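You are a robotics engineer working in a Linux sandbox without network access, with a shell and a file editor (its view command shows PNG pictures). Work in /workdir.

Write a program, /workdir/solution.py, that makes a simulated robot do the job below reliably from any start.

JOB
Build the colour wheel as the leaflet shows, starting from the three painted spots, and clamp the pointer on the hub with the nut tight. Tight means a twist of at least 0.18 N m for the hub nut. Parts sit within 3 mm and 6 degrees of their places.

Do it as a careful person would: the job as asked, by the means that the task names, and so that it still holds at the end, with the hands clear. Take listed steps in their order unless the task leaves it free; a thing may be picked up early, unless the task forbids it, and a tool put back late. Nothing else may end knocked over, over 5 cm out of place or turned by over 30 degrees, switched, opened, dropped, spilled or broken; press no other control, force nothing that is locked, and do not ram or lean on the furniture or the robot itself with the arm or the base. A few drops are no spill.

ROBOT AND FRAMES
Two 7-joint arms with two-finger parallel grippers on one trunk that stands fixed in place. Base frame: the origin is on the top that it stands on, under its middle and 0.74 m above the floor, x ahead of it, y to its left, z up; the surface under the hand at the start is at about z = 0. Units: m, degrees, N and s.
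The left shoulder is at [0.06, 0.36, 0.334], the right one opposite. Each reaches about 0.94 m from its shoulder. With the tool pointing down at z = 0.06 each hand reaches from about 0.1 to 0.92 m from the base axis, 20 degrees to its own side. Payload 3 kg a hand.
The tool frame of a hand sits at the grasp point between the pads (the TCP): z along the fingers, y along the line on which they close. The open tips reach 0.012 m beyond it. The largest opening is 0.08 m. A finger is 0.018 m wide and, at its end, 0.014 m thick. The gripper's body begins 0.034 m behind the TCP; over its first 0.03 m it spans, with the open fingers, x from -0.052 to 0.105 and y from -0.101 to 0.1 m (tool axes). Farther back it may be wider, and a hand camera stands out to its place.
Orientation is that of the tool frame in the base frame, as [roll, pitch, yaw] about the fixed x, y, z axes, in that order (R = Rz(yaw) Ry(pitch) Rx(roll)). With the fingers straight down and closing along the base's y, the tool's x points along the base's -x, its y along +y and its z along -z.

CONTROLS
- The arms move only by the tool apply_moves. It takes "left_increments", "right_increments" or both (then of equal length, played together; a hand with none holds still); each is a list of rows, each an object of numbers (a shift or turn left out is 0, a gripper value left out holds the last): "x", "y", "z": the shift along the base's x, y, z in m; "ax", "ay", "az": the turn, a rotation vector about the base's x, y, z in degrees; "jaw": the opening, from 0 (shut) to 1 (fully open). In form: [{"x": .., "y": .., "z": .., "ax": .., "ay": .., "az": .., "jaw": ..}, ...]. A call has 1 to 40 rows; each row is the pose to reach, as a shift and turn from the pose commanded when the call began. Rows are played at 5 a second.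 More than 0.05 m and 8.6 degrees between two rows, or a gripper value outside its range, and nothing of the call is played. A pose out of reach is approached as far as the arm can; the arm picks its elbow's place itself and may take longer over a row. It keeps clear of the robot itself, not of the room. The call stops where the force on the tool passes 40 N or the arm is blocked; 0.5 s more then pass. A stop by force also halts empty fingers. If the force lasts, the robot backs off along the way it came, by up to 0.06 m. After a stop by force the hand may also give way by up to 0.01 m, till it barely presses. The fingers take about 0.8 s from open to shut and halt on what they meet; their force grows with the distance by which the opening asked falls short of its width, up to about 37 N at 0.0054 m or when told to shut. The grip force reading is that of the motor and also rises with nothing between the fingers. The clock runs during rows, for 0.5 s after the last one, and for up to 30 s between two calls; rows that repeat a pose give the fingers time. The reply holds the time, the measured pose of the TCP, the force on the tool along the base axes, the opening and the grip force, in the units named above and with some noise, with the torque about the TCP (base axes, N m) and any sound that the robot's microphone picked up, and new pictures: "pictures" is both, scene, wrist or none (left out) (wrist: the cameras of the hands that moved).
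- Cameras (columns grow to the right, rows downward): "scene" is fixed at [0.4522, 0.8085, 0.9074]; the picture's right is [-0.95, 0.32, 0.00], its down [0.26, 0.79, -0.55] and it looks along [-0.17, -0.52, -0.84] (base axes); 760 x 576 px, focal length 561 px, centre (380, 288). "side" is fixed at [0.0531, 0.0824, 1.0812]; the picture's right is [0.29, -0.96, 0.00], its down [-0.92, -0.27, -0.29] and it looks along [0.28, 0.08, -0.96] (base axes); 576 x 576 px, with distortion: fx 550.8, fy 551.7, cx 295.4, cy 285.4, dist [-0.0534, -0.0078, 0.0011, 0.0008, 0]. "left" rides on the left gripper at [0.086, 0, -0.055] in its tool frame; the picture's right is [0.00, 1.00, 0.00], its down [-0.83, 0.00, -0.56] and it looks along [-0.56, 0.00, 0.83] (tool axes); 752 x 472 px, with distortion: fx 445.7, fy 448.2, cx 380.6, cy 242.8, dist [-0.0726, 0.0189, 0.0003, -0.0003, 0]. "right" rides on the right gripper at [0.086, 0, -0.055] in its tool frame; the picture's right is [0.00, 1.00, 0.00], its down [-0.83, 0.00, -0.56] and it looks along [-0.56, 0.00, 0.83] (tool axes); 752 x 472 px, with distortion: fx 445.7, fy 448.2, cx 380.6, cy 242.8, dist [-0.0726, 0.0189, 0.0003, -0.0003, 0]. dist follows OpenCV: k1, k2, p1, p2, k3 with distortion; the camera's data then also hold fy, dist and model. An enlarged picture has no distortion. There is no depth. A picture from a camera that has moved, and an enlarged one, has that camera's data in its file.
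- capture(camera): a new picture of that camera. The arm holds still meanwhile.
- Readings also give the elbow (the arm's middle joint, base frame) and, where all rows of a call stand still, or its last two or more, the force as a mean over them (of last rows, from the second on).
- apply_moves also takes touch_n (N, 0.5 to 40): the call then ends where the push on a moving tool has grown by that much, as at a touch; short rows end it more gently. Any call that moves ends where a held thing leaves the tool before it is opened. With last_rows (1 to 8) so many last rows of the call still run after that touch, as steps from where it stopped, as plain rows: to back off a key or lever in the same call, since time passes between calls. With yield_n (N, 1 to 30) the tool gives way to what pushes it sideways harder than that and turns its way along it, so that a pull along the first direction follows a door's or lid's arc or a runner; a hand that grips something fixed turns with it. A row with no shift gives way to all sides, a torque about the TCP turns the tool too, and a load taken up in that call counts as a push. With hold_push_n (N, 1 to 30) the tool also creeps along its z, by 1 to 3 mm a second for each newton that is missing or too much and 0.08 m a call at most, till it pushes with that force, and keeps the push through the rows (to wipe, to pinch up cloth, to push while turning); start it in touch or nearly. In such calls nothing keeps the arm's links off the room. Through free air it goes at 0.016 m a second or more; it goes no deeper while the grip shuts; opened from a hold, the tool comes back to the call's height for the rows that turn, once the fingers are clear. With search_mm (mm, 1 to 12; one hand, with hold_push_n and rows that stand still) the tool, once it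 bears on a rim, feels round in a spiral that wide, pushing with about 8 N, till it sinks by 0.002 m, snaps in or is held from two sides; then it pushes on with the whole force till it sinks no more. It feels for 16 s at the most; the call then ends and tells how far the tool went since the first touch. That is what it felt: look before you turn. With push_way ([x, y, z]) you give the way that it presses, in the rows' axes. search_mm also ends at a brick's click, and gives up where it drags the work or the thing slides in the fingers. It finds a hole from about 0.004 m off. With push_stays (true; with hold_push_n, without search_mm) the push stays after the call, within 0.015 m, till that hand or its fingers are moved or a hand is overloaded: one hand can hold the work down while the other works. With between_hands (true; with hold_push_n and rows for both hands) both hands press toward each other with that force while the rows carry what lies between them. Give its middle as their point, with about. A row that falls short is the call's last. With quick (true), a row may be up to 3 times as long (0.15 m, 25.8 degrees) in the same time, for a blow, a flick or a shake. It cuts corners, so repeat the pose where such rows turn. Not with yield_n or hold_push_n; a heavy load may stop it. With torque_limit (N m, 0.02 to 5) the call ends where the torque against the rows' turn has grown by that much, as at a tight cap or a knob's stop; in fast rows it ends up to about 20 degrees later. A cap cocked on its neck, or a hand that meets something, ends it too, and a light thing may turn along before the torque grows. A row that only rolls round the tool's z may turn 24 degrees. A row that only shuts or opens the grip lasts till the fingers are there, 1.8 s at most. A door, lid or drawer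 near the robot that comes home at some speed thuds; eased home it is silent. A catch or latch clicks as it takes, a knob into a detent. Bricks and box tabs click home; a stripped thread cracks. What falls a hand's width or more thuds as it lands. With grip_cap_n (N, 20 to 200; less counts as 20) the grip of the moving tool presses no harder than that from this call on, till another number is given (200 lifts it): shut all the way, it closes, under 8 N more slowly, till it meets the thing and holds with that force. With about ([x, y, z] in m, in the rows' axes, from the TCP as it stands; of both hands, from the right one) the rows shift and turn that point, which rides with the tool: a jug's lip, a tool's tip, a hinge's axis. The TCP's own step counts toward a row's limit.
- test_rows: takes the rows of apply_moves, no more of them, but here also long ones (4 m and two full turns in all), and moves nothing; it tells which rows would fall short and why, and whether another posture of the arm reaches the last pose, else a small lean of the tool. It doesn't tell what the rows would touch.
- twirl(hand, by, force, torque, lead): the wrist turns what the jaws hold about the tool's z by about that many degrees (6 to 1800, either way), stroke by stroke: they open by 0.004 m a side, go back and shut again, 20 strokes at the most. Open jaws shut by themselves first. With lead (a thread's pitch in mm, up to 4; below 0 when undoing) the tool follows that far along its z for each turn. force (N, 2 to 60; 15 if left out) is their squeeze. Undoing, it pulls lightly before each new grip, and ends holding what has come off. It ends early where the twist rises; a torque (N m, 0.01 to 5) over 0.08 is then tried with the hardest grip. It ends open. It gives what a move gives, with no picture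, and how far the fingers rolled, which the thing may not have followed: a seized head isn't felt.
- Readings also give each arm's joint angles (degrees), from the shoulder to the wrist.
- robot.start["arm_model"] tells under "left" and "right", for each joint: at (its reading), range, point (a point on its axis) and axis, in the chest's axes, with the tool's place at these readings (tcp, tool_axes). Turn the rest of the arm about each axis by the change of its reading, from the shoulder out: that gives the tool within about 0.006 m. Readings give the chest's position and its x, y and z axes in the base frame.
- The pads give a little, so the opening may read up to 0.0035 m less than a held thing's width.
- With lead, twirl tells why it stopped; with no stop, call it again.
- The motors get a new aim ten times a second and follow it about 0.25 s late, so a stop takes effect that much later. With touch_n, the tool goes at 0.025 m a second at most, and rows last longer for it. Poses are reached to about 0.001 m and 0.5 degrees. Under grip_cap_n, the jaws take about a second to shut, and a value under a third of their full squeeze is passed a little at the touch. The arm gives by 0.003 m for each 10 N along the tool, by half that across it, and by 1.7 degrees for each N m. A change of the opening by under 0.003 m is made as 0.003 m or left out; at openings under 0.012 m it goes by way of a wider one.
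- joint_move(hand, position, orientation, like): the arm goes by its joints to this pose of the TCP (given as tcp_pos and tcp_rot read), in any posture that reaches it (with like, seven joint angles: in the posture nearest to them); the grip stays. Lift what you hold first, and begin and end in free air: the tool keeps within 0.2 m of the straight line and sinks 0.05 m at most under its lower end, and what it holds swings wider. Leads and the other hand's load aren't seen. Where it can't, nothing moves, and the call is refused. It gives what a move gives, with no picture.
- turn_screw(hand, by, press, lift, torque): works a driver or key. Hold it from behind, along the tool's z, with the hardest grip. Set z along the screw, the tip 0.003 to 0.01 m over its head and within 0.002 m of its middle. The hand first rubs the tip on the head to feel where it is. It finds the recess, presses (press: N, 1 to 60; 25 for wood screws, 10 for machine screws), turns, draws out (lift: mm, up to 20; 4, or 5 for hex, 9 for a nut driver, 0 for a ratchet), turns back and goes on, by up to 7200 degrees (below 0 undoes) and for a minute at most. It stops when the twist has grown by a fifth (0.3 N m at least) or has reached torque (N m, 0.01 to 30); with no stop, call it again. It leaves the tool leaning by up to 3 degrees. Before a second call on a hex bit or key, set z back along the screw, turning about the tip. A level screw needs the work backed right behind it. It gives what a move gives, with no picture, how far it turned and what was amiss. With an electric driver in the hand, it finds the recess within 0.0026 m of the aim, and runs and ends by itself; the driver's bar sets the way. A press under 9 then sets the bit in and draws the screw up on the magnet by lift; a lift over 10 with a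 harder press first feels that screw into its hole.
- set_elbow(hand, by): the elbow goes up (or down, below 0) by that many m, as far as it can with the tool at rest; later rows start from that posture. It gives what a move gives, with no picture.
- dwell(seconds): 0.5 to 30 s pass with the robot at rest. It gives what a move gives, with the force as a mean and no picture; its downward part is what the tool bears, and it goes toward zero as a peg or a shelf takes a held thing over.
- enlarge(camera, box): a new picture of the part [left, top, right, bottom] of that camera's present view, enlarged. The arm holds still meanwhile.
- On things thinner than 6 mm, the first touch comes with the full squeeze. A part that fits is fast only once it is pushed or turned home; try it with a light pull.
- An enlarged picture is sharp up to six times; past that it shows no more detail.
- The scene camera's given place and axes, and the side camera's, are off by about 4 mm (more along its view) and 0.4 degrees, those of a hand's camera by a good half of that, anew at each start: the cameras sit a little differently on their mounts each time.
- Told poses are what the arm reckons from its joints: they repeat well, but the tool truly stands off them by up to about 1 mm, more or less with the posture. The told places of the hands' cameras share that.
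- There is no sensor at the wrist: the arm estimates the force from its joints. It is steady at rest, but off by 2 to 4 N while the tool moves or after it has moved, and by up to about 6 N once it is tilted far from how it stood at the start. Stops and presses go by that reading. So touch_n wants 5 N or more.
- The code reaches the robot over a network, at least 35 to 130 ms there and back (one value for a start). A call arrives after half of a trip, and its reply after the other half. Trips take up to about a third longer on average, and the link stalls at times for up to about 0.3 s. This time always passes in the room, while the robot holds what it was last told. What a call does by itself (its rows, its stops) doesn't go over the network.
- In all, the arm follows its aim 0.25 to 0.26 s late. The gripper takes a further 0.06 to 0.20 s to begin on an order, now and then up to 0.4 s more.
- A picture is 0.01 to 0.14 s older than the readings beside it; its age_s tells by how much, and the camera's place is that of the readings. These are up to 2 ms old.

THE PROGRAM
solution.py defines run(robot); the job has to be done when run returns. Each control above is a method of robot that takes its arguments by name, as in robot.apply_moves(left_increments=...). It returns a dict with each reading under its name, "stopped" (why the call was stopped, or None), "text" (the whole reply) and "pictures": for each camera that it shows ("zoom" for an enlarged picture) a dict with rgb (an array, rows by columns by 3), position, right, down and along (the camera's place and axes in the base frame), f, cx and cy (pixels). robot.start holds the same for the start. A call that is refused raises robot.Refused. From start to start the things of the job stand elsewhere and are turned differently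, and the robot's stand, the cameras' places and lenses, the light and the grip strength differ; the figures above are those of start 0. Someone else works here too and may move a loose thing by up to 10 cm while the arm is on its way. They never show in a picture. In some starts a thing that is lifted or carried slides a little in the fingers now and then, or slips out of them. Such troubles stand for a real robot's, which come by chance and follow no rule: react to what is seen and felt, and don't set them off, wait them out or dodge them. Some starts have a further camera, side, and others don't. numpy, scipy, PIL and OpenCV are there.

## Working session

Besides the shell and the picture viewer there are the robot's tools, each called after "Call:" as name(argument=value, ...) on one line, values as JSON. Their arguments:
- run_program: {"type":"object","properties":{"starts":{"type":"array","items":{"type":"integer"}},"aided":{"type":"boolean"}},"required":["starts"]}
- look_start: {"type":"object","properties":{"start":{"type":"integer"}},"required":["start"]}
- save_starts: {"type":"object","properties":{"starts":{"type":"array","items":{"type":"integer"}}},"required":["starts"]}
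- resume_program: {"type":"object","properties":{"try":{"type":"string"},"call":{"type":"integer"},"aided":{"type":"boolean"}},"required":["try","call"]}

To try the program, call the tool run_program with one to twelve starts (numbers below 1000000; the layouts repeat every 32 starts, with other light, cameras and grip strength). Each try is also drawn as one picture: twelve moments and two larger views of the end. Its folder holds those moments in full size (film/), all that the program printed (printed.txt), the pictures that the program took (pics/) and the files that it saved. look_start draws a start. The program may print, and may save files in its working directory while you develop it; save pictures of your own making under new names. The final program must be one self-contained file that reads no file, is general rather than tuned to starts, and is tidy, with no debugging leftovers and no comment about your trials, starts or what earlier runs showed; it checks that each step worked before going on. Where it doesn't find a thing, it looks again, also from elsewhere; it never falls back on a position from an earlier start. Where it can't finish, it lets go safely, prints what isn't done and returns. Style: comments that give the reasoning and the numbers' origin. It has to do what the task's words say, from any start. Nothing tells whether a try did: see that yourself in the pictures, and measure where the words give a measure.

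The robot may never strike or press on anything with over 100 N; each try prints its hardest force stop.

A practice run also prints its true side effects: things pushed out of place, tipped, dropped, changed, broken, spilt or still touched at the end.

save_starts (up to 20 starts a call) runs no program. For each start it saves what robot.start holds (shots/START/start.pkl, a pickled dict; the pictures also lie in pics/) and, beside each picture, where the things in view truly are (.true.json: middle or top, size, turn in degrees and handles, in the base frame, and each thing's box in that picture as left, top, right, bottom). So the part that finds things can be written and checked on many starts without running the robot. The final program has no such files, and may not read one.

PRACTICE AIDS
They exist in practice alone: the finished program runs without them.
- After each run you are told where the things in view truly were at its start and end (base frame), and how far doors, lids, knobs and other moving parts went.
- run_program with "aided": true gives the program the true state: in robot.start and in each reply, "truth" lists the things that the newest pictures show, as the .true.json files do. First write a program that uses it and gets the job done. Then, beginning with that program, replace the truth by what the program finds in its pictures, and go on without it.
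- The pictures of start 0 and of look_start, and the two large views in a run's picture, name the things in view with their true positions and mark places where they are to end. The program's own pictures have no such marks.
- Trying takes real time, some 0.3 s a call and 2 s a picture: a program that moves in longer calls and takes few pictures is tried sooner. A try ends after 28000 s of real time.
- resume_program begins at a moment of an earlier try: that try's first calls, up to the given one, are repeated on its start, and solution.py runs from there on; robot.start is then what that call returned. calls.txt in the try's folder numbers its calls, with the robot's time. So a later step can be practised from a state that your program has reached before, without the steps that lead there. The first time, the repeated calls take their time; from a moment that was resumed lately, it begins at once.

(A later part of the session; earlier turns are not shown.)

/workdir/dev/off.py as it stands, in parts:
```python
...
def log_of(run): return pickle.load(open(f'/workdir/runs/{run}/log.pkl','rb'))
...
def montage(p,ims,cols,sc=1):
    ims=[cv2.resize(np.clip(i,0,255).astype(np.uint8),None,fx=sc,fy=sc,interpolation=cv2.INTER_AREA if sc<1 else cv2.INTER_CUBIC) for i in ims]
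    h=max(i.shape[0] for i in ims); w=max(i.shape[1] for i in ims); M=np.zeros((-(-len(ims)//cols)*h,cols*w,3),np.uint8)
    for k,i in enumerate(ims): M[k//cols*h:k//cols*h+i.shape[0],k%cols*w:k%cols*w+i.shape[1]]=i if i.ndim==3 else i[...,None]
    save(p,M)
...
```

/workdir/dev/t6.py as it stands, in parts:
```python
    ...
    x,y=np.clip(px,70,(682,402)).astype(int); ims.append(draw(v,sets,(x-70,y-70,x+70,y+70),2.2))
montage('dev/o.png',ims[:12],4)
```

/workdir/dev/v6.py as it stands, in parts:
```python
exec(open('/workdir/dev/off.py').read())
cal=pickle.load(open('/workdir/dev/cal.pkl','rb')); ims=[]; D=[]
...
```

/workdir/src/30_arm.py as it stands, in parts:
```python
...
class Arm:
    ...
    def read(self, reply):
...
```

```bash
cd /workdir && cat src/40_parts.py src/60_grips.py dev/tail.py dev/off.py; for s in 3 25; do echo == $s; grep -v -E " (part|disc|state|check|held|align) " runs/026_start$s/notes.txt | cut -c1-220; done
```

```text
# ---------------------------------------------------------------------------- the parts

BEVEL = 0.00018


class Shape:
    """A flat part: an outline (anticlockwise, in the plane of its top face) and a thickness."""

    def __init__(self, outline, thickness, period, spacing=0.003):
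        self.top = np.c_[np.array(outline, float)[:, :2], np.zeros(len(outline))]
        self.thickness = thickness
        self.period = period  # it looks the same after this turn
        self.corners = np.r_[self.top, self.top - thickness * Z]
        sides = np.roll(self.top, -1, 0) - self.top
        counts = np.maximum(np.linalg.norm(sides, axis=1) / spacing - 1, 0).round().astype(int)
        # Points along the top edges, each with the outward direction of its side.
        self.edge = np.concatenate([np.linspace(corner, corner + side, count + 2)[1:-1]
                                    for corner, side, count in zip(self.top, sides, counts)])
        self.outward = np.repeat(unit(np.cross(sides, Z)), counts, 0)
        # The edges are rounded, so they show this far inside the sharp outline.
        self.edge -= BEVEL * (self.outward + Z)
        self.foot = self.edge - (thickness - 3 * BEVEL) * Z


def trapezium(depth, long, short):
    """A tile, with x pointing to its long side, which faces outwards on the disc."""
    outline = [(depth, -long), (depth, long), (-depth, short), (-depth, -short)]
    return Shape(np.array(outline) / 2, 0.013, 360)


HUE = trapezium(0.042, 0.0645, 0.042)
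TINT = trapezium(0.031, 0.0647, 0.0289)
POINTER = Shape([(0.08, -0.0015), (0.08, 0.0015), (0.02, 0.013), (-0.02, 0.013),
                 (-0.08, 0.0015), (-0.08, -0.0015), (-0.02, -0.013), (0.02, -0.013)], 0.008, 180)
NUT = Shape(ring(0.014, 12, 15), 0.016, 30, 0.0018)

LEAFLET = 0.42, 0.3  # an A3 sheet

# The disc's frame lies in the plane of the ribs' tops, with x towards the yellow spot.
DISC_RADIUS = 0.144
FLOOR, MAT = -0.0042, -0.0132  # heights of the pockets' floor and of the mat
RIB = 0.003                    # width of a rib
BOSS, STUD = (0.012, 0.0128), (0.004, 0.0348)  # radius and top
# The two rings of pockets: number of sides, and distances of the inner and outer rib's middle.
RINGS = {HUE: (12, 0.084, 0.13), TINT: (6, 0.027, 0.062)}


def rib_points():
    """Points along the middle of all ribs, away from the junctions, and directions across them."""
    points, across = [], []
    for sides, inner, outer in RINGS.values():
        half = np.pi / sides
        for out, corner in zip(ring(1, sides), ring(1, sides, 180 / sides)):
            for reach, count in ((outer, 7), (inner, 5)):
                for share in np.linspace(-0.7, 0.7, count):
                    points.append(reach * (out + share * np.tan(half) * np.cross(Z, out)))
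                    across.append(out)
            for share in np.linspace(0.2, 0.8, 6):
                points.append((inner + share * (outer - inner)) / np.cos(half) * corner)
                across.append(np.cross(Z, corner))
    return np.array(points), np.array(across)


RIB_POINTS, RIB_ACROSS = rib_points()


# Each part's shape and the hue angle (degrees) and saturation of its top under white light.
PARTS = {
    "yellow": (HUE, 51, 0.75), "yellow-orange": (HUE, 37, 0.68), "orange": (HUE, 20, 0.70),
    "red-orange": (HUE, 6, 0.70), "red": (HUE, -3, 0.74), "red-violet": (HUE, -34, 0.59),
    "violet": (HUE, -98, 0.58), "blue-violet": (HUE, -117, 0.55), "blue": (HUE, -136, 0.68),
    "blue-green": (HUE, -175, 0.6), "green": (HUE, 135, 0.6), "yellow-green": (HUE, 80, 0.6),
    "primrose": (TINT, 55, 0.31), "peach": (TINT, 26, 0.36), "rose": (TINT, -12, 0.40),
    "lilac": (TINT, -100, 0.28), "sky": (TINT, -145, 0.37), "mint": (TINT, 135, 0.28),
    "pointer": (POINTER, 0, 0.0), "nut": (NUT, 42, 0.67)}
SHAPES = {name: shape for name, (shape, _, _) in PARTS.items()}


# ---------------------------------------------------------------------------- grips

@dataclass(eq=False)
class Grip:
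    tool: np.ndarray  # the tool's pose in the part's frame
    width: float
    cost: float
    firm: bool        # on two parallel faces, near the middle: good enough to fit the part with


def list_grips(shape, depth, shifts, leans):
    """Grips on every pair of sides that face each other well enough, the best first.

    The hand may shift along the sides and lean about the line on which the fingers close.
    depth is how far the finger tips go down the sides for a firm grip.
    """
    ends = np.stack([shape.top, np.roll(shape.top, -1, 0)], 1)
    normals = unit(np.cross(ends[:, 1] - ends[:, 0], Z))
    rim = np.linspace(ends[:, 0], ends[:, 1], 60).reshape(-1, 3)
    grips = []
    for i, j in itertools.permutations(range(len(ends)), 2):
        wedge = np.degrees(np.arccos(np.clip(-normals[i] @ normals[j], -1, 1)))
        if wedge > (31 if shape is HUE else 1):  # the pads' friction holds a hue by its slanted sides
            continue
        closing = unit(normals[i] - normals[j])
        sideways = np.cross(Z, closing)
        low, high = np.sort(ends[[i, j]] @ sideways, 1).T
        for shift, lean in itertools.product(shifts, leans):
            # On a wedge only one edge of each pad bears, and it must be well on the side.
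            if (min(shift - low.max(), high.min() - shift) < (0.002 if wedge < 1 else 0.014)
                    or wedge > 1 and abs(lean) > 10):
                continue
            firm = wedge < 1 and abs(shift) < 0.013
            reach = rim[np.abs(rim @ sideways - shift) <= 0.009] @ closing
            height = TIP * np.cos(np.radians(lean)) + 0.009 * abs(np.sin(np.radians(lean)))
            height -= depth if firm else shape.thickness - 0.003
            middle = shift * sideways + (reach.min() + reach.max()) / 2 * closing + height * Z
            tool = frame(middle, np.array([sideways, closing, -Z]).T) @ spin(lean, Y)
            grips.append(Grip(tool, np.ptp(reach), 3 * wedge + 4000 * abs(shift) + 3 * abs(lean), firm))
    return sorted(grips, key=lambda grip: grip.cost)


# A seated tile stands 8.8 mm above the ribs, so the tips may go 7 mm down its sides. On a tint
# they go less far, or the thick part of the inner finger would meet the stud.
SHIFTS, LEANS = np.arange(-5, 6) * 0.006, (0, -10, 10, -20, 20)
GRIPS = {HUE: list_grips(HUE, 0.0065, SHIFTS, LEANS), TINT: list_grips(TINT, 0.0055, SHIFTS, LEANS),
         POINTER: list_grips(POINTER, 0.007, [0], LEANS), NUT: list_grips(NUT, 0.009, [0], LEANS)}




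# ---- development only
import pickle, time, traceback, os, copy
np.set_printoptions(precision=2, suppress=True, linewidth=200)
LOG, NOTES, STATE, STATES = [], open('notes.txt', 'w'), {}, {}
def fmt(v):
    if isinstance(v, np.ndarray) and v.shape == (4, 4):
        return f'({v[0,3]*1e3:.1f},{v[1,3]*1e3:.1f},{v[2,3]*1e3:.1f} h{heading(v):.1f} s{slant(v):.1f})'
    if isinstance(v, np.ndarray): return '[' + ' '.join(f'{x:.2f}' if abs(x) < 10 else f'{x:.0f}' for x in v) + ']'
    if isinstance(v, float): return f'{v:.2f}'
    if isinstance(v, tuple): return '(' + ','.join(fmt(x) for x in v) + ')'
    return str(v)
def snapshot(job):
    d = {k: copy.deepcopy(getattr(job, k)) for k in ('disc', 'leaflet', 'places', 'loose', 'seated', 'home', 'handled', 'most', 'idle')}
    d['grip'] = job.grip and dict(vars(job.grip)); d['busy'] = job.busy and job.busy.side
    d['arms'] = [{k: getattr(a, k) for k in ('mount', 'white', 'load', 'rest', 'q', 'pose', 'opening')} for a in job.arms]
    return d
def restore(job, d):
    for k, v in d.items():
        if k == 'arms':
            for a, s in zip(job.arms, v):
                for kk in ('mount', 'white', 'load', 'rest'): setattr(a, kk, s[kk])
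        elif k == 'grip': job.grip = v and Grip(**v)
        elif k == 'busy': job.busy = next((a for a in job.arms if a.side == v), None)
        else: setattr(job, k, v)
def note(self, what, view=None, **k):
    extra = ''
    if what == 'state': STATES[STATE.get('n', 0)] = snapshot(self)
    if k.get('pose') is not None and 'name' in k and STATE.get('truth'):
        n = k['name'].replace('-', ' '); sh = PARTS[k['name']][0]
        for t in STATE['truth']:
            if t['name'] in (n + ' hue tile', n + ' tint tile', n, 'wheel ' + n):
                extra = f" TRUE err {fmt((place(k['pose'], -sh.thickness / 2 * Z) - t['centre']) * 1e3)} yaw {wrap(heading(k['pose']) - t['yaw'] - 90, min(sh.period,360)):.1f} tilt {t['tilt']}"
    NOTES.write(f"{STATE.get('n',0)} {STATE.get('clock',0):.0f}s c{time.process_time():.0f} {what} " + ' '.join(f'{a}={fmt(b)}' for a, b in k.items()) + extra + '\n'); NOTES.flush()
    if view is not None and hasattr(view, 'entry'): view.entry.setdefault('notes', []).append((what, k))
Scene.note = Arm.note = note
_read, _init = Arm.read, View.__init__
def read(self, reply):
    STATE['clock'] = reply['clock']
    if reply.get('truth'): STATE['truth'] = reply['truth']
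    if reply['stopped']: note(None, 'stopped', why=reply['stopped'])
    for line in reply['text'].split('\n'):
        if 'sound' in line or 'heard' in line: note(None, 'SOUND', line=line)
    return _read(self, reply)
def init(self, arm, picture):
    _init(self, arm, picture); job = STATE.get('job')
    pic = {k: v for k, v in picture.items() if k != 'rgb'} | {'png': cv2.imencode('.png', picture['rgb'], [cv2.IMWRITE_PNG_COMPRESSION, 1])[1]}
    self.entry = dict(tag=str(STATE.get('n')), side=arm.side, pose=arm.pose, opening=arm.opening, q=arm.q, truth=STATE.get('truth'), pic=pic, state=snapshot(job))
    LOG.append(self.entry)
Arm.read, View.__init__ = read, init
class Counted:
    def __init__(s, r): s._r = r
    def __getattr__(s, k):
        f = getattr(s._r, k)
        if k in ('start', 'Refused'): return f
        def g(**a):
            out = f(**a)
            STATE['n'] = STATE.get('n', 0) + 1
            return out
        return g
def run(robot):
    t = time.time(); job = STATE['job'] = Job(Counted(robot))
    pickle.dump({k: v for k, v in robot.start.items() if k != 'pictures'}, open('start.pkl', 'wb'))
    try:
        if robot.start['clock'] > 0:
            folder, call = open('/workdir/dev/resume.txt').read().split()
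            restore(job, pickle.load(open(f'/workdir/runs/{folder}/states.pkl', 'rb'))[int(call)]); STATE['n'] = int(call)
            resume(job)
        else:
            work(job)
    except (Stuck, Setback) as e:
        print('STUCK', e, [n for n in PARTS if n not in job.seated])
    except Exception:
        traceback.print_exc(limit=-2)
    try:
        job.wind_up()
    finally:
        pickle.dump(LOG, open('log.pkl', 'wb')); pickle.dump(STATES, open('states.pkl', 'wb'))
        print('real', round(time.time() - t), 'cpu', round(time.process_time()), 'pictures', len(LOG), 'seated', len(job.seated))
def work(job): job.build()
def resume(job): job.go_on()
"""offline helpers: load the sources and logged views/states"""
import glob, pickle, types, sys, time, os
import numpy as np
from PIL import Image
np.set_printoptions(precision=2,suppress=True,linewidth=200)
for _p in sorted(glob.glob('/workdir/src/[0-9][0-9]_*.py')): exec(compile(open(_p).read(),_p,'exec'))
_t=open('/workdir/dev/tail.py').read(); exec(_t[_t.index('def fmt('):_t.index('def note(')].replace('copy.deepcopy','__import__("copy").deepcopy'))
def _note(self,what,view=None,**k):
    if VERBOSE: print('   ',what,' '.join(f'{a}={fmt(b)}' for a,b in k.items()))
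VERBOSE=False
Scene.note=Arm.note=_note
class FakeRobot:
    class Refused(Exception): pass
    def __init__(s,start): s.start=start
def start_of(run):
    p=f'/workdir/runs/{run}/start.pkl'
    return pickle.load(open(p if os.path.exists(p) else f"/workdir/shots/{run.split('start')[1]}/start.pkl",'rb'))
def job_at(run,state):
    job=Job(FakeRobot(start_of(run)))
    if not isinstance(state,dict): state=pickle.load(open(f'/workdir/runs/{run}/states.pkl','rb'))[state]
    restore(job,state)
    for a,s in zip(job.arms,state['arms']): a.q,a.pose,a.opening=s['q'],s['pose'],s['opening']
    return job
def log_of(run): return pickle.load(open(f'/workdir/runs/{run}/log.pkl','rb'))
def view_of(run,e):
    job=job_at(run,e['state']); arm=job.arms[e['side']=='right']; arm.pose,arm.opening=e['pose'],e['opening']
    v=View(arm,dict(e['pic'],rgb=cv2.imdecode(e['pic']['png'],1))); v.entry=e; v.tag=e['tag']
    return job,v
def save(p,im): Image.fromarray(np.clip(im,0,255).astype(np.uint8)).save(p)
def montage(p,ims,cols,sc=1):
    ims=[cv2.resize(np.clip(i,0,255).astype(np.uint8),None,fx=sc,fy=sc,interpolation=cv2.INTER_AREA if sc<1 else cv2.INTER_CUBIC) for i in ims]
    h=max(i.shape[0] for i in ims); w=max(i.shape[1] for i in ims); M=np.zeros((-(-len(ims)//cols)*h,cols*w,3),np.uint8)
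    for k,i in enumerate(ims): M[k//cols*h:k//cols*h+i.shape[0],k%cols*w:k%cols*w+i.shape[1]]=i if i.ndim==3 else i[...,None]
    save(p,M)
def draw(v,sets,box=None,sc=2):
    """sets: list of (pixels, colour)"""
    x0,y0,x1,y1=box or (0,0,*v.size); im=cv2.resize(v.rgb[y0:y1,x0:x1].astype(np.uint8),None,fx=sc,fy=sc,interpolation=cv2.INTER_CUBIC)
    for px,c in sets:
        for p in px: cv2.circle(im,tuple(np.round(((p-(x0,y0)+.5)*sc-.5)*16).astype(int).tolist()),20,c,-1,cv2.LINE_AA,4)
    return im
== 3
15 32s c2 mount n=5 mount=[0.26 2.73 2.92 0.20 0.05 0.06] disc=[352 190 17 -0.06 -0.06 -0.18]
17 35s c2 leaflet pose=(531.4,212.0,4.3 h-0.6 s29.3)
33 68s c3 mount n=5 mount=[1.16 -3.69 0.64 0.16 -0.17 0.09] disc=[353 189 18 0.03 -0.04 -0.35]
37 73s c35 plan name=red arm=right cost=0.00 firm=True
40 108s c36 pick name=red pose=(321.8,-99.9,18.8 h-138.5 s9.1) TRUE err [-1.32 0.55 1.36] yaw 1.5 tilt 0
42 111s c36 down off=[0.98 0.15 0.07 -0.09 -0.11 0.17] q=[79 21 -26 160 3.50 0.20 99]
43 113s c36 shut d=-0.70 force=[-0.30 0.30 0.70]
50 121s c36 in left=-0.11 off=[-0.88 -0.10 0.23 0.27 -0.07 0.00] force=[3.70 -0.90 4.50] q=[79 29 -14 133 -6.10 19 103]
53 124s c37 plan name=blue arm=right cost=119.97 firm=False
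56 131s c38 pick name=blue pose=(186.0,-240.9,17.1 h49.1 s0.0) TRUE err [0.03 -0.95 -0.44] yaw 0.1 tilt 0
58 134s c38 down off=[0.23 -0.03 -0.40 -0.13 0.30 -0.15] q=[60 23 -29 160 -137 -12 -60]
59 136s c38 shut d=-1.82 force=[0.10 -0.60 1.00]
61 140s c38 split share=0.30 q=[84 13 -44 158 -103 -6.90 -78] goal=[63 9.98 -16 149 12 30 -168]
62 141s c38 split share=0.30 q=[77 12 -35 155 -69 4.20 -105] goal=[63 9.98 -16 149 12 30 -168]
67 150s c39 stopped why=stopped in row 9 (right hand): the force on the tool changed by as much as was asked; the commanded pose now lies on the row's line, as far along as the tool got
67 150s c39 put name=blue pose=(383.2,-20.0,17.8 h0.0 s0.0) left=-0.55 TRUE err [0.19 0.00 0.27] yaw 0.0 tilt 0
69 153s c39 plan name=blue arm=right cost=0.00 firm=True
72 158s c40 pick name=blue pose=(383.5,-21.1,17.4 h-0.3 s0.0) TRUE err [0.53 -1.10 -0.06] yaw -0.3 tilt 0
74 162s c40 down off=[-0.20 -0.47 -0.56 -0.10 -0.00 0.17] q=[47 25 -0.20 141 0.70 14 -44]
75 163s c40 shut d=-1.00 force=[0.60 -0.10 2.70]
82 172s c40 in left=1.19 off=[0.72 0.26 -1.21 0.14 -0.03 0.09] force=[-2.30 -5.50 7.00] q=[66 49 3.30 91 -2.00 42 -140]
85 176s c43 plan name=mint arm=left cost=0.00 firm=True
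91 192s c44 pick name=mint pose=(306.2,405.0,17.4 h59.0 s0.0) TRUE err [0.23 -0.02 -0.12] yaw 0.0 tilt 0
93 196s c44 down off=[-0.41 0.04 0.78 0.00 0.20 -0.15] q=[-4.90 21 -19 155 -130 -8.50 76]
94 197s c44 shut d=-1.00 force=[-1.00 1.20 0.70]
96 200s c45 split share=0.30 q=[40 16 -39 149 -102 -8.00 56] goal=[49 18 0.61 137 -0.46 24 -40]
97 202s c45 split share=0.30 q=[40 16 -25 145 -73 2.40 29] goal=[49 18 0.61 137 -0.46 24 -40]
101 209s c46 stopped why=stopped in row 9 (left hand): the force on the tool changed by as much as was asked; the commanded pose now lies on the row's line, as far along as the tool got
101 209s c46 put name=mint pose=(382.7,-20.0,17.9 h0.0 s0.0) left=-0.87 TRUE err [0.71 0.00 0.37] yaw 0.0 tilt 0
104 222s c52 drag name=yellow arm=left shift=[79 33 0.00] tool=(224.2,368.4,30.7 h36.0 s0.0)
106 224s c53 SETBACK why=the yellow is not where it was
114 254s c64 drag name=yellow arm=left shift=[79 33 0.00] tool=(225.1,369.1,29.6 h36.0 s0.0)
116 256s c65 SETBACK why=the yellow is not where it was
124 286s c76 drag name=yellow arm=left shift=[79 33 0.00] tool=(225.4,369.3,29.6 h36.0 s0.0)
126 287s c77 SETBACK why=the yellow is not where it was
134 318s c88 drag name=yellow arm=left shift=[79 33 0.00] tool=(225.2,369.3,29.5 h36.0 s0.0)
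136 319s c89 SETBACK why=the yellow is not where it was
144 350s c100 drag name=yellow arm=left shift=[79 33 0.00] tool=(225.4,369.2,29.4 h36.0 s0.0)
146 351s c101 SETBACK why=the yellow is not where it was
154 381s c112 drag name=yellow arm=left shift=[79 33 0.00] tool=(225.2,369.3,29.4 h36.0 s0.0)
156 383s c113 SETBACK why=the yellow is not where it was
164 412s c124 drag name=yellow arm=left shift=[79 33 0.00] tool=(225.4,369.5,30.0 h36.0 s0.0)
166 414s c125 SETBACK why=the yellow is not where it was
174 444s c135 drag name=yellow arm=left shift=[79 33 0.00] tool=(225.2,369.3,29.6 h36.0 s0.0)
176 445s c136 SETBACK why=the yellow is not where it was
184 475s c147 drag name=yellow arm=left shift=[79 33 0.00] tool=(225.1,369.2,29.8 h36.0 s0.0)
186 476s c148 SETBACK why=the yellow is not where it was
194 506s c159 drag name=yellow arm=left shift=[79 33 0.00] tool=(225.2,369.3,29.4 h36.0 s0.0)
196 508s c160 SETBACK why=the yellow is not where it was
204 537s c170 drag name=yellow arm=left shift=[79 33 0.00] tool=(225.4,369.0,29.6 h36.0 s0.0)
206 539s c172 SETBACK why=the yellow is not where it was
214 570s c183 drag name=yellow arm=left shift=[79 33 0.00] tool=(225.2,369.2,29.4 h36.0 s0.0)
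216 572s c184 SETBACK why=the yellow is not where it was
224 602s c196 drag name=yellow arm=left shift=[79 33 0.00] tool=(225.3,369.4,29.7 h36.0 s0.0)
226 603s c197 SETBACK why=the yellow is not where it was
234 633s c207 drag name=yellow arm=left shift=[79 33 0.00] tool=(225.1,369.4,29.7 h36.0 s0.0)
236 635s c208 SETBACK why=the yellow is not where it was
244 665s c219 drag name=yellow arm=left shift=[79 33 0.00] tool=(225.3,369.2,29.6 h36.0 s0.0)
246 666s c220 SETBACK why=the yellow is not where it was
== 25
15 31s c2 mount n=5 mount=[-1.09 0.65 1.77 0.19 -0.01 -0.06] disc=[354 199 18 -0.02 0.05 -0.27]
17 34s c2 leaflet pose=(523.2,197.7,4.4 h-0.2 s28.8)
34 68s c3 mount n=5 mount=[1.41 -0.80 4.02 -0.39 -0.08 -0.27] disc=[356 200 18 -0.01 -0.03 -0.07]
38 74s c35 plan name=red arm=right cost=0.00 firm=True
41 108s c36 pick name=red pose=(411.0,-88.2,17.6 h-1.8 s0.0) TRUE err [0.95 -0.17 0.09] yaw 0.2 tilt 0
43 112s c36 down off=[0.14 0.25 -0.31 0.10 0.10 0.30] q=[37 23 0.60 146 -1.90 11 -49]
44 114s c36 shut d=-1.00 force=[-1.10 -0.60 1.90]
51 124s c36 in left=-0.63 off=[0.15 -0.13 0.63 0.01 -0.01 -0.20] force=[-0.80 -1.40 4.10] q=[65 29 -1.60 130 2.40 21 91]
54 127s c36 plan name=blue arm=right cost=0.00 firm=True
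57 133s c37 pick name=blue pose=(182.4,-205.9,17.0 h153.7 s5.6) TRUE err [1.05 0.15 0.56] yaw -0.3 tilt 6
59 137s c37 down off=[-0.04 0.19 -0.28 0.18 -0.06 -0.20] q=[106 19 -28 166 140 5.60 55]
60 138s c37 shut d=-1.00 force=[-0.30 -1.20 1.60]
62 142s c37 split share=0.30 q=[58 8.70 9.10 154 106 -0.40 27] goal=[69 25 -4.90 126 -0.81 27 16]
64 149s c37 split share=0.70 q=[67 38 1.10 102 -3.10 39 -91] goal=[70 44 -0.14 91 -0.15 45 -140]
65 151s c37 split share=0.70 q=[67 42 2.70 94 -3.70 43 -123] goal=[70 44 -0.14 91 -0.15 45 -140]
66 152s c37 split share=0.70 q=[67 43 3.10 92 -3.70 44 -133] goal=[70 44 -0.14 91 -0.15 45 -140]
67 153s c37 split share=0.30 q=[66 44 3.50 92 -4.10 44 -134] goal=[70 44 -0.14 91 -0.15 45 -140]
68 154s c37 split share=0.30 q=[66 44 3.70 92 -4.30 44 -135] goal=[70 44 -0.14 91 -0.15 45 -140]
68 154s c37 refused a=[66 44 3.70 92 -4.30 44 -135] b=[70 44 -0.14 91 -0.15 45 -140]
75 162s c37 in left=1.79 off=[0.81 0.39 -1.81 -0.06 -0.01 -0.02] force=[-0.30 -1.50 5.80] q=[29 70 55 84 -61 60 -112]
78 166s c38 turns score=[1.40 1.45 1.50 1.55 1.60 1.65 1.70 1.75 1.80 1.85 0.90 -0.05 0.00 0.95 1.90 1.85 1.80 1.75 1.70 1.65 1.60 1.55 1.50 1.45 1.40] angles=[-130 -120 -110 -100 -90 -80 -70 -60 -50 -40 -30 -20 -9.79 0.
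84 174s c39 rib left=-0.65 angle=20.21
86 176s c39 rib shut d=-0.20
87 178s c39 turned d=-0.20 by=19.60
93 195s c43 drag name=yellow arm=left shift=[45 0.00 0.00] tool=(228.6,404.3,33.1 h-20.0 s0.0)
95 196s c44 pick name=yellow pose=(181.8,378.3,16.7 h-90.4 s6.0) TRUE err [0.50 -0.68 0.19] yaw -0.4 tilt 6
98 203s c44 stopped why=stopped in row 12 (left hand): the force on the tool passed its limit at 40 N (the readings are from after the stop); the commanded pose is now the measured one
98 203s c44 dragged off=[-2.62 0.84 17 0.00 -0.00 -0.10] force=[-0.10 -0.50 -0.40]
100 205s c45 pick name=yellow pose=(174.1,378.9,15.8 h-90.6 s5.0) TRUE err [-0.35 -0.11 0.37] yaw -0.6 tilt 5
100 205s c72 plan name=red-orange arm=left cost=30.00 firm=True
103 236s c73 pick name=red-orange pose=(191.3,458.0,19.0 h-77.8 s3.8) TRUE err [6.98 1.30 2.51] yaw -2.8 tilt 8
105 240s c73 down off=[-0.22 0.29 -0.32 -0.15 0.17 0.07] q=[0.50 25 -39 160 -143 -13 -62]
106 241s c73 shut d=-1.00 force=[0.60 -1.20 -0.40]
108 245s c73 split share=0.30 q=[34 14 -63 161 -111 -8.60 -82] goal=[44 2.59 -56 162 1.90 28 -172]
109 246s c73 split share=0.30 q=[34 9.70 -57 161 -77 3.20 -109] goal=[44 2.59 -56 162 1.90 28 -172]
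115 259s c74 stopped why=stopped in row 9 (left hand): the force on the tool changed by as much as was asked; the commanded pose now lies on the row's line, as far along as the tool got
115 259s c74 put name=red-orange pose=(405.5,-80.0,17.7 h0.0 s0.0) left=-0.40 TRUE err [-1.50 9.00 0.22] yaw 0.0 tilt 0
118 281s c88 drag name=yellow arm=left shift=[65 0.00 0.00] tool=(220.9,404.5,30.7 h-20.0 s0.0)
120 283s c89 SETBACK why=the yellow is not where it was
128 325s c112 drag name=yellow arm=left shift=[65 0.00 0.00] tool=(220.8,404.4,31.6 h-20.0 s0.0)
130 327s c113 pick name=yellow pose=(182.1,378.4,18.1 h-89.6 s0.0) TRUE err [7.06 -0.61 2.55] yaw 0.4 tilt 5
133 334s c113 dragged off=[-0.96 0.61 15 -0.00 0.00 -0.00] force=[-3.60 1.50 6.00]
135 336s c114 SETBACK why=the yellow is not where it was
145 380s c131 drag name=yellow arm=left shift=[65 0.00 0.00] tool=(213.7,418.5,31.9 h-12.0 s0.0)
147 382s c132 SETBACK why=the yellow is not where it was
155 421s c153 drag name=yellow arm=left shift=[65 0.00 0.00] tool=(212.4,417.5,31.0 h-12.0 s0.0)
157 423s c154 SETBACK why=the yellow is not where it was
165 464s c176 drag name=yellow arm=left shift=[65 0.00 0.00] tool=(212.2,417.5,31.0 h-12.0 s0.0)
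167 466s c176 SETBACK why=the yellow is not where it was
175 505s c198 drag name=yellow arm=left shift=[65 0.00 0.00] tool=(212.5,417.9,31.2 h-12.0 s0.0)
177 507s c199 SETBACK why=the yellow is not where it was
185 549s c221 drag name=yellow arm=left shift=[65 0.00 0.00] tool=(212.3,417.8,30.9 h-12.0 s0.0)
187 551s c222 SETBACK why=the yellow is not where it was
195 590s c244 drag name=yellow arm=left shift=[65 0.00 0.00] tool=(212.1,417.7,31.2 h-12.0 s0.0)
197 592s c245 SETBACK why=the yellow is not where it was
205 634s c266 drag name=yellow arm=left shift=[65 0.00 0.00] tool=(212.3,417.6,30.9 h-12.0 s0.0)
207 636s c267 SETBACK why=the yellow is not where it was
215 676s c290 drag name=yellow arm=left shift=[65 0.00 0.00] tool=(212.3,417.7,30.8 h-12.0 s0.0)
217 678s c291 SETBACK why=the yellow is not where it was
225 720s c313 drag name=yellow arm=left shift=[65 0.00 0.00] tool=(212.3,417.6,31.1 h-12.0 s0.0)
227 722s c314 SETBACK why=the yellow is not where it was
235 762s c336 drag name=yellow arm=left shift=[65 0.00 0.00] tool=(212.0,417.7,30.7 h-12.0 s0.0)
237 763s c337 SETBACK why=the yellow is not where it was
245 805s c360 drag name=yellow arm=left shift=[65 0.00 0.00] tool=(212.5,417.6,31.1 h-12.0 s0.0)
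247 806s c361 SETBACK why=the yellow is not where it was
```

```bash
cd /workdir && sed -n '92,102p;128,136p' runs/026_start25/calls.txt | cut -c1-700; ls runs/026_start25 runs/026_start25/film; cat src/50_view.py
```

```text
92 190.3 s joint_move
93 194.9 s joint_move
94 195.7 s apply_moves
95 196.4 s apply_moves
96 198.6 s apply_moves
97 200.0 s apply_moves
98 203.1 s apply_moves
99 204.3 s apply_moves
100 205.1 s apply_moves
101 234.2 s joint_move
102 235.4 s apply_moves
128 325.2 s joint_move
129 326.0 s apply_moves
130 326.8 s apply_moves
131 329.0 s apply_moves
132 330.4 s apply_moves
133 334.4 s apply_moves
134 335.6 s apply_moves
135 336.4 s apply_moves
136 338.4 s apply_moves
runs/026_start25:
calls.txt
film
film.png
log.pkl
notes.txt
pics
printed.txt
solution.py
start.pkl
states.pkl

runs/026_start25/film:
00_0s.png
01_28s.png
02_51s.png
03_71s.png
04_127s.png
05_164s.png
06_234s.png
07_325s.png
08_421s.png
09_505s.png
10_676s.png
11_813s.png
# ---------------------------------------------------------------------------- pictures

FAINT = 0.04  # a weaker change of colour from pixel to pixel, as a share, may be mere grain


class View:
    """One picture of a hand camera."""

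    def __init__(self, arm, picture):
        self.arm, self.tool = arm, arm.pose
        axes = np.array([picture[key] for key in ("right", "down", "along")], float).T
        self.told = frame(picture["position"], Rotation.from_matrix(axes).as_matrix())
        self.focal = np.array([picture["f"], picture.get("fy", picture["f"])], float)
        self.centre = np.array([picture["cx"], picture["cy"]], float)
        self.lens = np.array(picture.get("dist", np.zeros(5)), float)
        self.rgb = picture["rgb"].astype(np.float32)
        self.size = np.array(self.rgb.shape[1::-1])
        self.fingers = [place(self.tool, finger) for finger in fingers(arm.opening + 0.001)]

    @property
    def pose(self):
        return self.told @ screw(self.arm.mount)

    def project(self, points, pose=None):
        local = place(inv(self.pose if pose is None else pose), points)
        x, y = np.moveaxis(local[..., :2] / np.maximum(local[..., 2:], 1e-3), -1, 0)
        k1, k2, p1, p2, k3 = self.lens
        r = np.minimum(x * x + y * y, 1.6)  # the lens model folds back far outside the picture
        gain = 1 + r * (k1 + r * (k2 + r * k3))
        bent = [x * gain + 2 * p1 * x * y + p2 * (r + 2 * x * x),
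                y * gain + 2 * p2 * x * y + p1 * (r + 2 * y * y)]
        return np.clip(np.stack(bent, -1) * self.focal + self.centre, -1e4, 1e4)

    def ground(self, pixels, height):
        """Where the rays through some pixels meet a level plane."""
        flat = (np.array(pixels, float).reshape(-1, 1, 2) - self.centre) / self.focal
        flat = cv2.undistortPoints(flat, np.eye(3), self.lens).reshape(-1, 2)
        rays, eye = np.c_[flat, np.ones(len(flat))] @ self.pose[:3, :3].T, self.pose[:3, 3]
        return eye + rays * (height - eye[2]) / np.minimum(rays[:, 2:], -1e-3)

    def sample(self, pixels, image=None):
        image = self.rgb if image is None else image
        grid = pixels.reshape(len(pixels), -1, 2).astype(np.float32)
        return cv2.remap(image, grid, None, cv2.INTER_LINEAR).reshape(pixels.shape[:-1] + image.shape[2:])

    def outline(self, corners):
        """A mask of the pixels that a convex body covers."""
        hull = cv2.convexHull(np.round(self.project(corners)).astype(np.int32))
        return cv2.fillConvexPoly(np.zeros(self.rgb.shape[:2], np.uint8), hull, 1)

    def unhidden(self, bodies=()):
        """A mask that is 1 off the picture's border, the fingers and the given bodies."""
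        hidden = np.pad(np.zeros(self.size[::-1] - 2, np.uint8), 1, constant_values=1)
        for corners in [*self.fingers, *bodies]:
            hidden |= self.outline(corners)
        return 1.0 - cv2.dilate(hidden, np.ones((7, 7))).astype(np.float32)

    def shows(self, points, unhidden):
        return self.sample(self.project(points)[:, None], unhidden)[:, 0] > 0.99

    def colour(self, shape, pose, unhidden):
        """The colour of a part's top, taken near its edge, where there is no lettering."""
        points = place(pose, shape.edge - 0.003 * shape.outward)
        points = points[self.shows(points, unhidden)]
        return np.median(self.sample(self.project(points)[:, None]), (0, 1)) if len(points) else np.zeros(3)

    def tone(self, rgb):
        """A colour as a complex number, freed of the camera's cast: hue as angle, saturation as length."""
        rgb = rgb / self.arm.white * self.arm.white.mean()
        return rgb @ np.exp(2j * np.pi / 3 * np.arange(3)) / (rgb.max(-1) + 1)

    def slopes(self, points, across, along, reach, unhidden):
        """Colour slopes on short lines that cross an edge at the given points.

        Returns the points' pixels, the lines' directions, the offsets along them (pixels),
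        the slopes (points x offsets x colours; zero where hidden) and the colours themselves.
        """
        pixels = self.project(points)
        tangent = unit(self.project(points + 1e-3 * along) - pixels)
        normal = tangent[:, ::-1] * (1, -1)
        normal *= np.sign(dot(normal, self.project(points + 1e-3 * across) - pixels))[:, None]
        offsets = np.arange(-int(2 * reach) - 8, int(2 * reach) + 9) / 2
        grid = (pixels[:, None, None] + offsets[:, None, None] * normal[:, None, None]
                + np.linspace(-2, 2, 5)[:, None] * tangent[:, None, None])
        colours = self.sample(grid).mean(2)
        slopes = ndimage.gaussian_filter1d(colours, 1.6, 1, order=1) * 2
        return pixels, normal, offsets, slopes * self.sample(grid[:, :, 2], unhidden)[..., None], colours

    def pixel_size(self, point):
        return np.linalg.norm(point - self.told[:3, 3]) / self.focal[0]


def peaks(strength, weight, offsets, reach):
    """In each row the peak within reach that the weights favour: its offset and its own strength."""
    before, top, after = strength[:, :-2], strength[:, 1:-1], strength[:, 2:]
    score = np.where((top >= before) & (top > after), (strength * weight)[:, 1:-1], 0)
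    score *= np.abs(offsets[1:-1]) <= reach
    exact = offsets[1:-1] + 0.25 * (after - before) / np.maximum(2 * top - before - after, 1e-9)
    best = np.arange(len(score)), score.argmax(1)
    return exact[best], np.where(score[best] > 0.05 * top[best], top[best], 0)


@dataclass
class Matches:
    """Model points whose edges were found in a picture, at these pixels, along these normals."""
    view: View
    points: np.ndarray
    pixels: np.ndarray
    normals: np.ndarray
    sought: int           # how many telling points should have been visible
    telling: np.ndarray   # which of the points found are of that kind

    @classmethod
    def none(cls, view):
        return cls(view, np.zeros((0, 3)), np.zeros((0, 2)), np.zeros((0, 2)), 0, np.zeros(0, bool))

    def confirmed(self, pose, tolerance):
        """The share of the model that was found within so many pixels of its place.

        Where a side's lower edge is lost in the shadow, its top edge makes up for two thirds.
        """
        good = np.abs(self.misses(pose)) < tolerance
        either = min(len(np.unique(self.points[good, :2], axis=0)), self.sought)
        return (np.sum(good & self.telling) + 2 * either) / (3 * max(self.sought, 1))

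    def misses(self, pose, camera=None):
        return dot(self.view.project(place(pose, self.points), camera) - self.pixels, self.normals)


def match_ribs(view, disc, reach, unhidden):
    """A rib's top is a light band between two shadows: a rise and a fall one rib width apart."""
    points, across = place(disc, RIB_POINTS), RIB_ACROSS @ disc[:3, :3].T
    flanks = [points - across * RIB / 2, points + across * RIB / 2]
    visible = view.shows(flanks[0], unhidden) & view.shows(flanks[1], unhidden)
    if not visible.any():
        return Matches.none(view)
    reach = max(reach / view.pixel_size(disc[:3, 3]), 1.5)
    strength = []
    for flank, sign in zip(flanks, (1, -1)):
        _, normals, offsets, slopes, colours = view.slopes(
            flank[visible], across[visible], np.cross(disc[:3, 2], across[visible]), reach, unhidden)
        strength.append(np.maximum(sign * slopes.mean(2) / (colours.mean((1, 2))[:, None] + 8), 0))
    offset, score = peaks(np.sqrt(strength[0] * strength[1]), 1.0, offsets, reach)
    found = score > 0.012
    pixels = view.project(points[visible]) + offset[:, None] * normals
    return Matches(view, RIB_POINTS[visible][found], pixels[found], normals[found], visible.sum(), found[found])


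def solve(misses, spread, start=None, noise=0.5):
    """Robust least squares, each unknown held near zero by its spread.

    misses(unknowns) gives distances in pixels, which scatter by noise; larger ones count less.
    """
    spread = np.array(spread, float)
    x = np.zeros(len(spread)) if start is None else start / spread
    for scale in (4, 2, 1, 1):
        miss = misses(x * spread) / noise
        slope = np.stack([(misses((x + 0.01 * e) * spread) / noise - miss) / 0.01
                          for e in np.eye(len(x))], 1)
        weighted = slope.T / (1 + (miss / (2 * scale)) ** 2)
        x = x - np.linalg.solve(weighted @ slope + np.eye(len(x)), weighted @ miss + x)
    return x * spread


def match_edges(view, shape, pose, reach, unhidden, with_foot=True):
    """Find a part's top edges, and the lower edges of the sides that face the camera.

    Only the outline is telling: the edge between the top and a side is often too faint to see.
    """
    facing = dot(shape.outward, place(inv(pose), view.pose[:3, 3]) - shape.edge) > 0.02
    facing &= with_foot
    points = np.r_[shape.edge, shape.foot[facing]]
    outward = np.r_[shape.outward, shape.outward[facing]] @ pose[:3, :3].T
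    telling = np.r_[~facing, facing[facing]]
    visible = view.shows(place(pose, points), unhidden)
    if not visible.any():
        return Matches.none(view)
    points, outward, telling = points[visible], outward[visible], telling[visible]
    reach = max(reach / view.pixel_size(pose[:3, 3]), 1.5)
    pixels, normals, offsets, slopes, colours = view.slopes(
        place(pose, points), outward, np.cross(pose[:3, 2], outward), reach, unhidden)
    strength = np.linalg.norm(slopes, axis=2) / (colours.max((1, 2))[:, None] + 10)
    # A top edge has the top's colour just inside it; a lower edge has a darker side there.
    top, inside = view.colour(shape, pose, unhidden), np.roll(colours, 5, 1)
    like = np.exp(-(np.linalg.norm(inside - top, axis=2) / (top.max() + 10) / 0.3) ** 2)
    weight = np.where(points[:, 2:] > -0.001, 0.15 + 0.85 * like, 1 - 0.7 * like)
    if shape is not POINTER:  # in light and shade alike, some of the part's hue is left
        weight *= np.clip(2.5 * (view.tone(inside) / (view.tone(top) + 1e-6)).real - 0.25, 0, 1)
    offset, raw = peaks(strength, weight * np.exp(-0.5 * (offsets / reach) ** 2), offsets, reach)
    found = raw > FAINT
    pixels = pixels + offset[:, None] * normals
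    return Matches(view, points[found], pixels[found], normals[found], telling.sum(), telling[found])


def search(view, edge, across, period, height, least):
    """Level poses at which the model's edges lie on edges of the picture; the best come first.

    The picture is redrawn as seen from above. Edge directions are compared as doubled angles,
    so it does not matter which side of an edge is the lighter one.
    """
    step, radius = 0.0015, np.linalg.norm(edge, axis=1).max()
    middle = view.ground(view.centre, height)[0]
    count = int(min(1.1 * np.linalg.norm(middle - view.pose[:3, 3]), 0.4) / step)
    span = np.arange(-count, count + 1) * step
    pixels = view.project(middle + lattice(span, span, [0]).reshape(len(span), len(span), 3))
    above = view.sample(pixels, cv2.GaussianBlur(view.rgb, (0, 0), 0.4 * step / view.pixel_size(middle)))
    dx, dy = np.gradient(above, axis=(0, 1))
    doubled = ((dx + 1j * dy) ** 2).sum(2) / (above.max(2) + 10) ** 2
    doubled *= view.sample(pixels, view.unhidden()) / (np.abs(doubled) + 0.004)
    field = cv2.GaussianBlur(np.dstack([doubled.real, doubled.imag]).astype(np.float32), (0, 0), 0.8)
    half = int(radius / step) + 2
    field = np.pad(field, ((half, half), (half, half), (0, 0)))
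    yaws = np.linspace(0, period, int(np.radians(period) * radius / 0.0035) + 1, endpoint=False)
    best, best_yaw = np.zeros((2, len(span), len(span)), np.float32)
    for yaw in yaws:
        template = np.zeros((2 * half + 1, 2 * half + 1, 2), np.float32)
        cells = np.round(place(spin(yaw), edge)[:, :2] / step).astype(int) + half
        angle = 2 * (np.arctan2(across[:, 1], across[:, 0]) + np.radians(yaw))
        np.add.at(template, tuple(cells.T), np.c_[np.cos(angle), np.sin(angle)] / len(edge))
        score = cv2.matchTemplate(field, template, cv2.TM_CCORR)
        best_yaw[score > best] = yaw
        best = np.maximum(best, score)
    spots = np.argwhere((best == ndimage.maximum_filter(best, 7)) & (best > least))
    return [frame(middle + (span[i], span[j], 0)) @ spin(best_yaw[i, j])
            for i, j in sorted(spots, key=lambda spot: -best[tuple(spot)])]


def fit_part(view, shape, guess, spread, reach, unhidden, with_foot=True):
    """Refine a part's pose; also gives the share of its visible edges that the picture confirms."""
    # From close by, it is the rounding of the edges that limits the fit, not the pixels.
    step, noise = np.zeros(6), max(0.5, 0.00025 / view.pixel_size(guess[:3, 3]))
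    for share in (1, 0.5, 0.25):
        found = match_edges(view, shape, guess @ screw(step), share * reach, unhidden, with_foot)
        if len(found.points) < 10:
            return guess, 0.0
        step = solve(lambda s: found.misses(guess @ screw(s)), spread, step, noise)
    pose = guess @ screw(step)
    return pose, found.confirmed(pose, 2 * noise)


def find_leaflet(views, disc):
    """The pose of the leaning sheet, or None: origin mid-way along its lower edge, z up the sheet.

    Its white margin is lighter than the table and the mat. The lower edge gives distance and
    turn, then the two side edges give the sideways place and the lean.
    """
    masks = [view.unhidden() for view in views]
    lights = [np.log(cv2.blur(view.rgb.min(2), (3, 3)) + 8) for view in views]

    def best(poses, inner, outer):
        poses = np.array(poses)
        total = count = 0
        for view, mask, light in zip(views, masks, lights):
            a, b = (view.project(p @ poses[:, :3, :3].transpose(0, 2, 1) + poses[:, None, :3, 3])
                    for p in (inner, outer))
            seen = view.sample(a, mask) * view.sample(b, mask) > 0.99
            total = total + (seen * np.clip(view.sample(a, light) - view.sample(b, light), -0.6, 0.6)).sum(1)
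            count = count + seen.sum(1)
        score = total / (count + 5)
        return poses[score > score.max() - 0.01].mean(0), score.max()

    along, up = np.linspace(-0.18, 0.18, 25), np.linspace(0.01, 0.12, 12)
    foot, first = best([frame((disc[0, 3] + x, disc[1, 3], disc[2, 3] + MAT)) @ spin(yaw)
                        for x in np.arange(DISC_RADIUS, 0.35, 0.002) for yaw in np.arange(-15, 15.1, 0.5)],
                       lattice([0.002], along, [0.003]), lattice([-0.003], along, [0]))
    half = LEAFLET[0] / 2
    pose, second = best([foot @ frame(y * Y) @ spin(lean, Y)
                         for y in np.arange(-0.15, 0.15, 0.002) for lean in range(10, 46)],
                        lattice([0], (0.003 - half, half - 0.003), up),
                        lattice([0], (-0.003 - half, half + 0.003), up))
    return screw(unscrew(pose)) if min(first, second) > 0.15 else None
```

```bash
cd /workdir && cat > dev/t7.py <<'EOF'
exec(open('/workdir/dev/off.py').read())
run=sys.argv[1]; tags=sys.argv[2].split(',')
L=log_of(run); ims=[]
for e in L:
    if e['tag'] in tags:
        im=cv2.imdecode(e['pic']['png'],1).copy(); cv2.putText(im,e['tag'],(5,25),0,0.9,(255,0,255),2); ims.append(im)
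        for t in e['truth'] or []:
            if len(sys.argv)>4 and t['name'].startswith(sys.argv[4]): print(e['tag'],t['name'],np.array(t['centre'])*1e3,t['yaw'],t['tilt'])
montage('dev/o.png',ims,2 if len(ims)<5 else 3,float(sys.argv[3]))
EOF
python3 dev/t7.py 026_start25 95,100,120,130,135,147 0.6 "yellow hue"
```

```text
95 yellow hue tile [182. 379.  10.] 180.0 6
100 yellow hue tile [175. 379.   9.] 180.0 5
120 yellow hue tile [175. 379.   9.] 180.0 5
130 yellow hue tile [175. 379.   9.] 180.0 5
135 yellow hue tile [176. 380.   9.] 178.0 5
147 yellow hue tile [176. 380.   9.] 178.0 5
```

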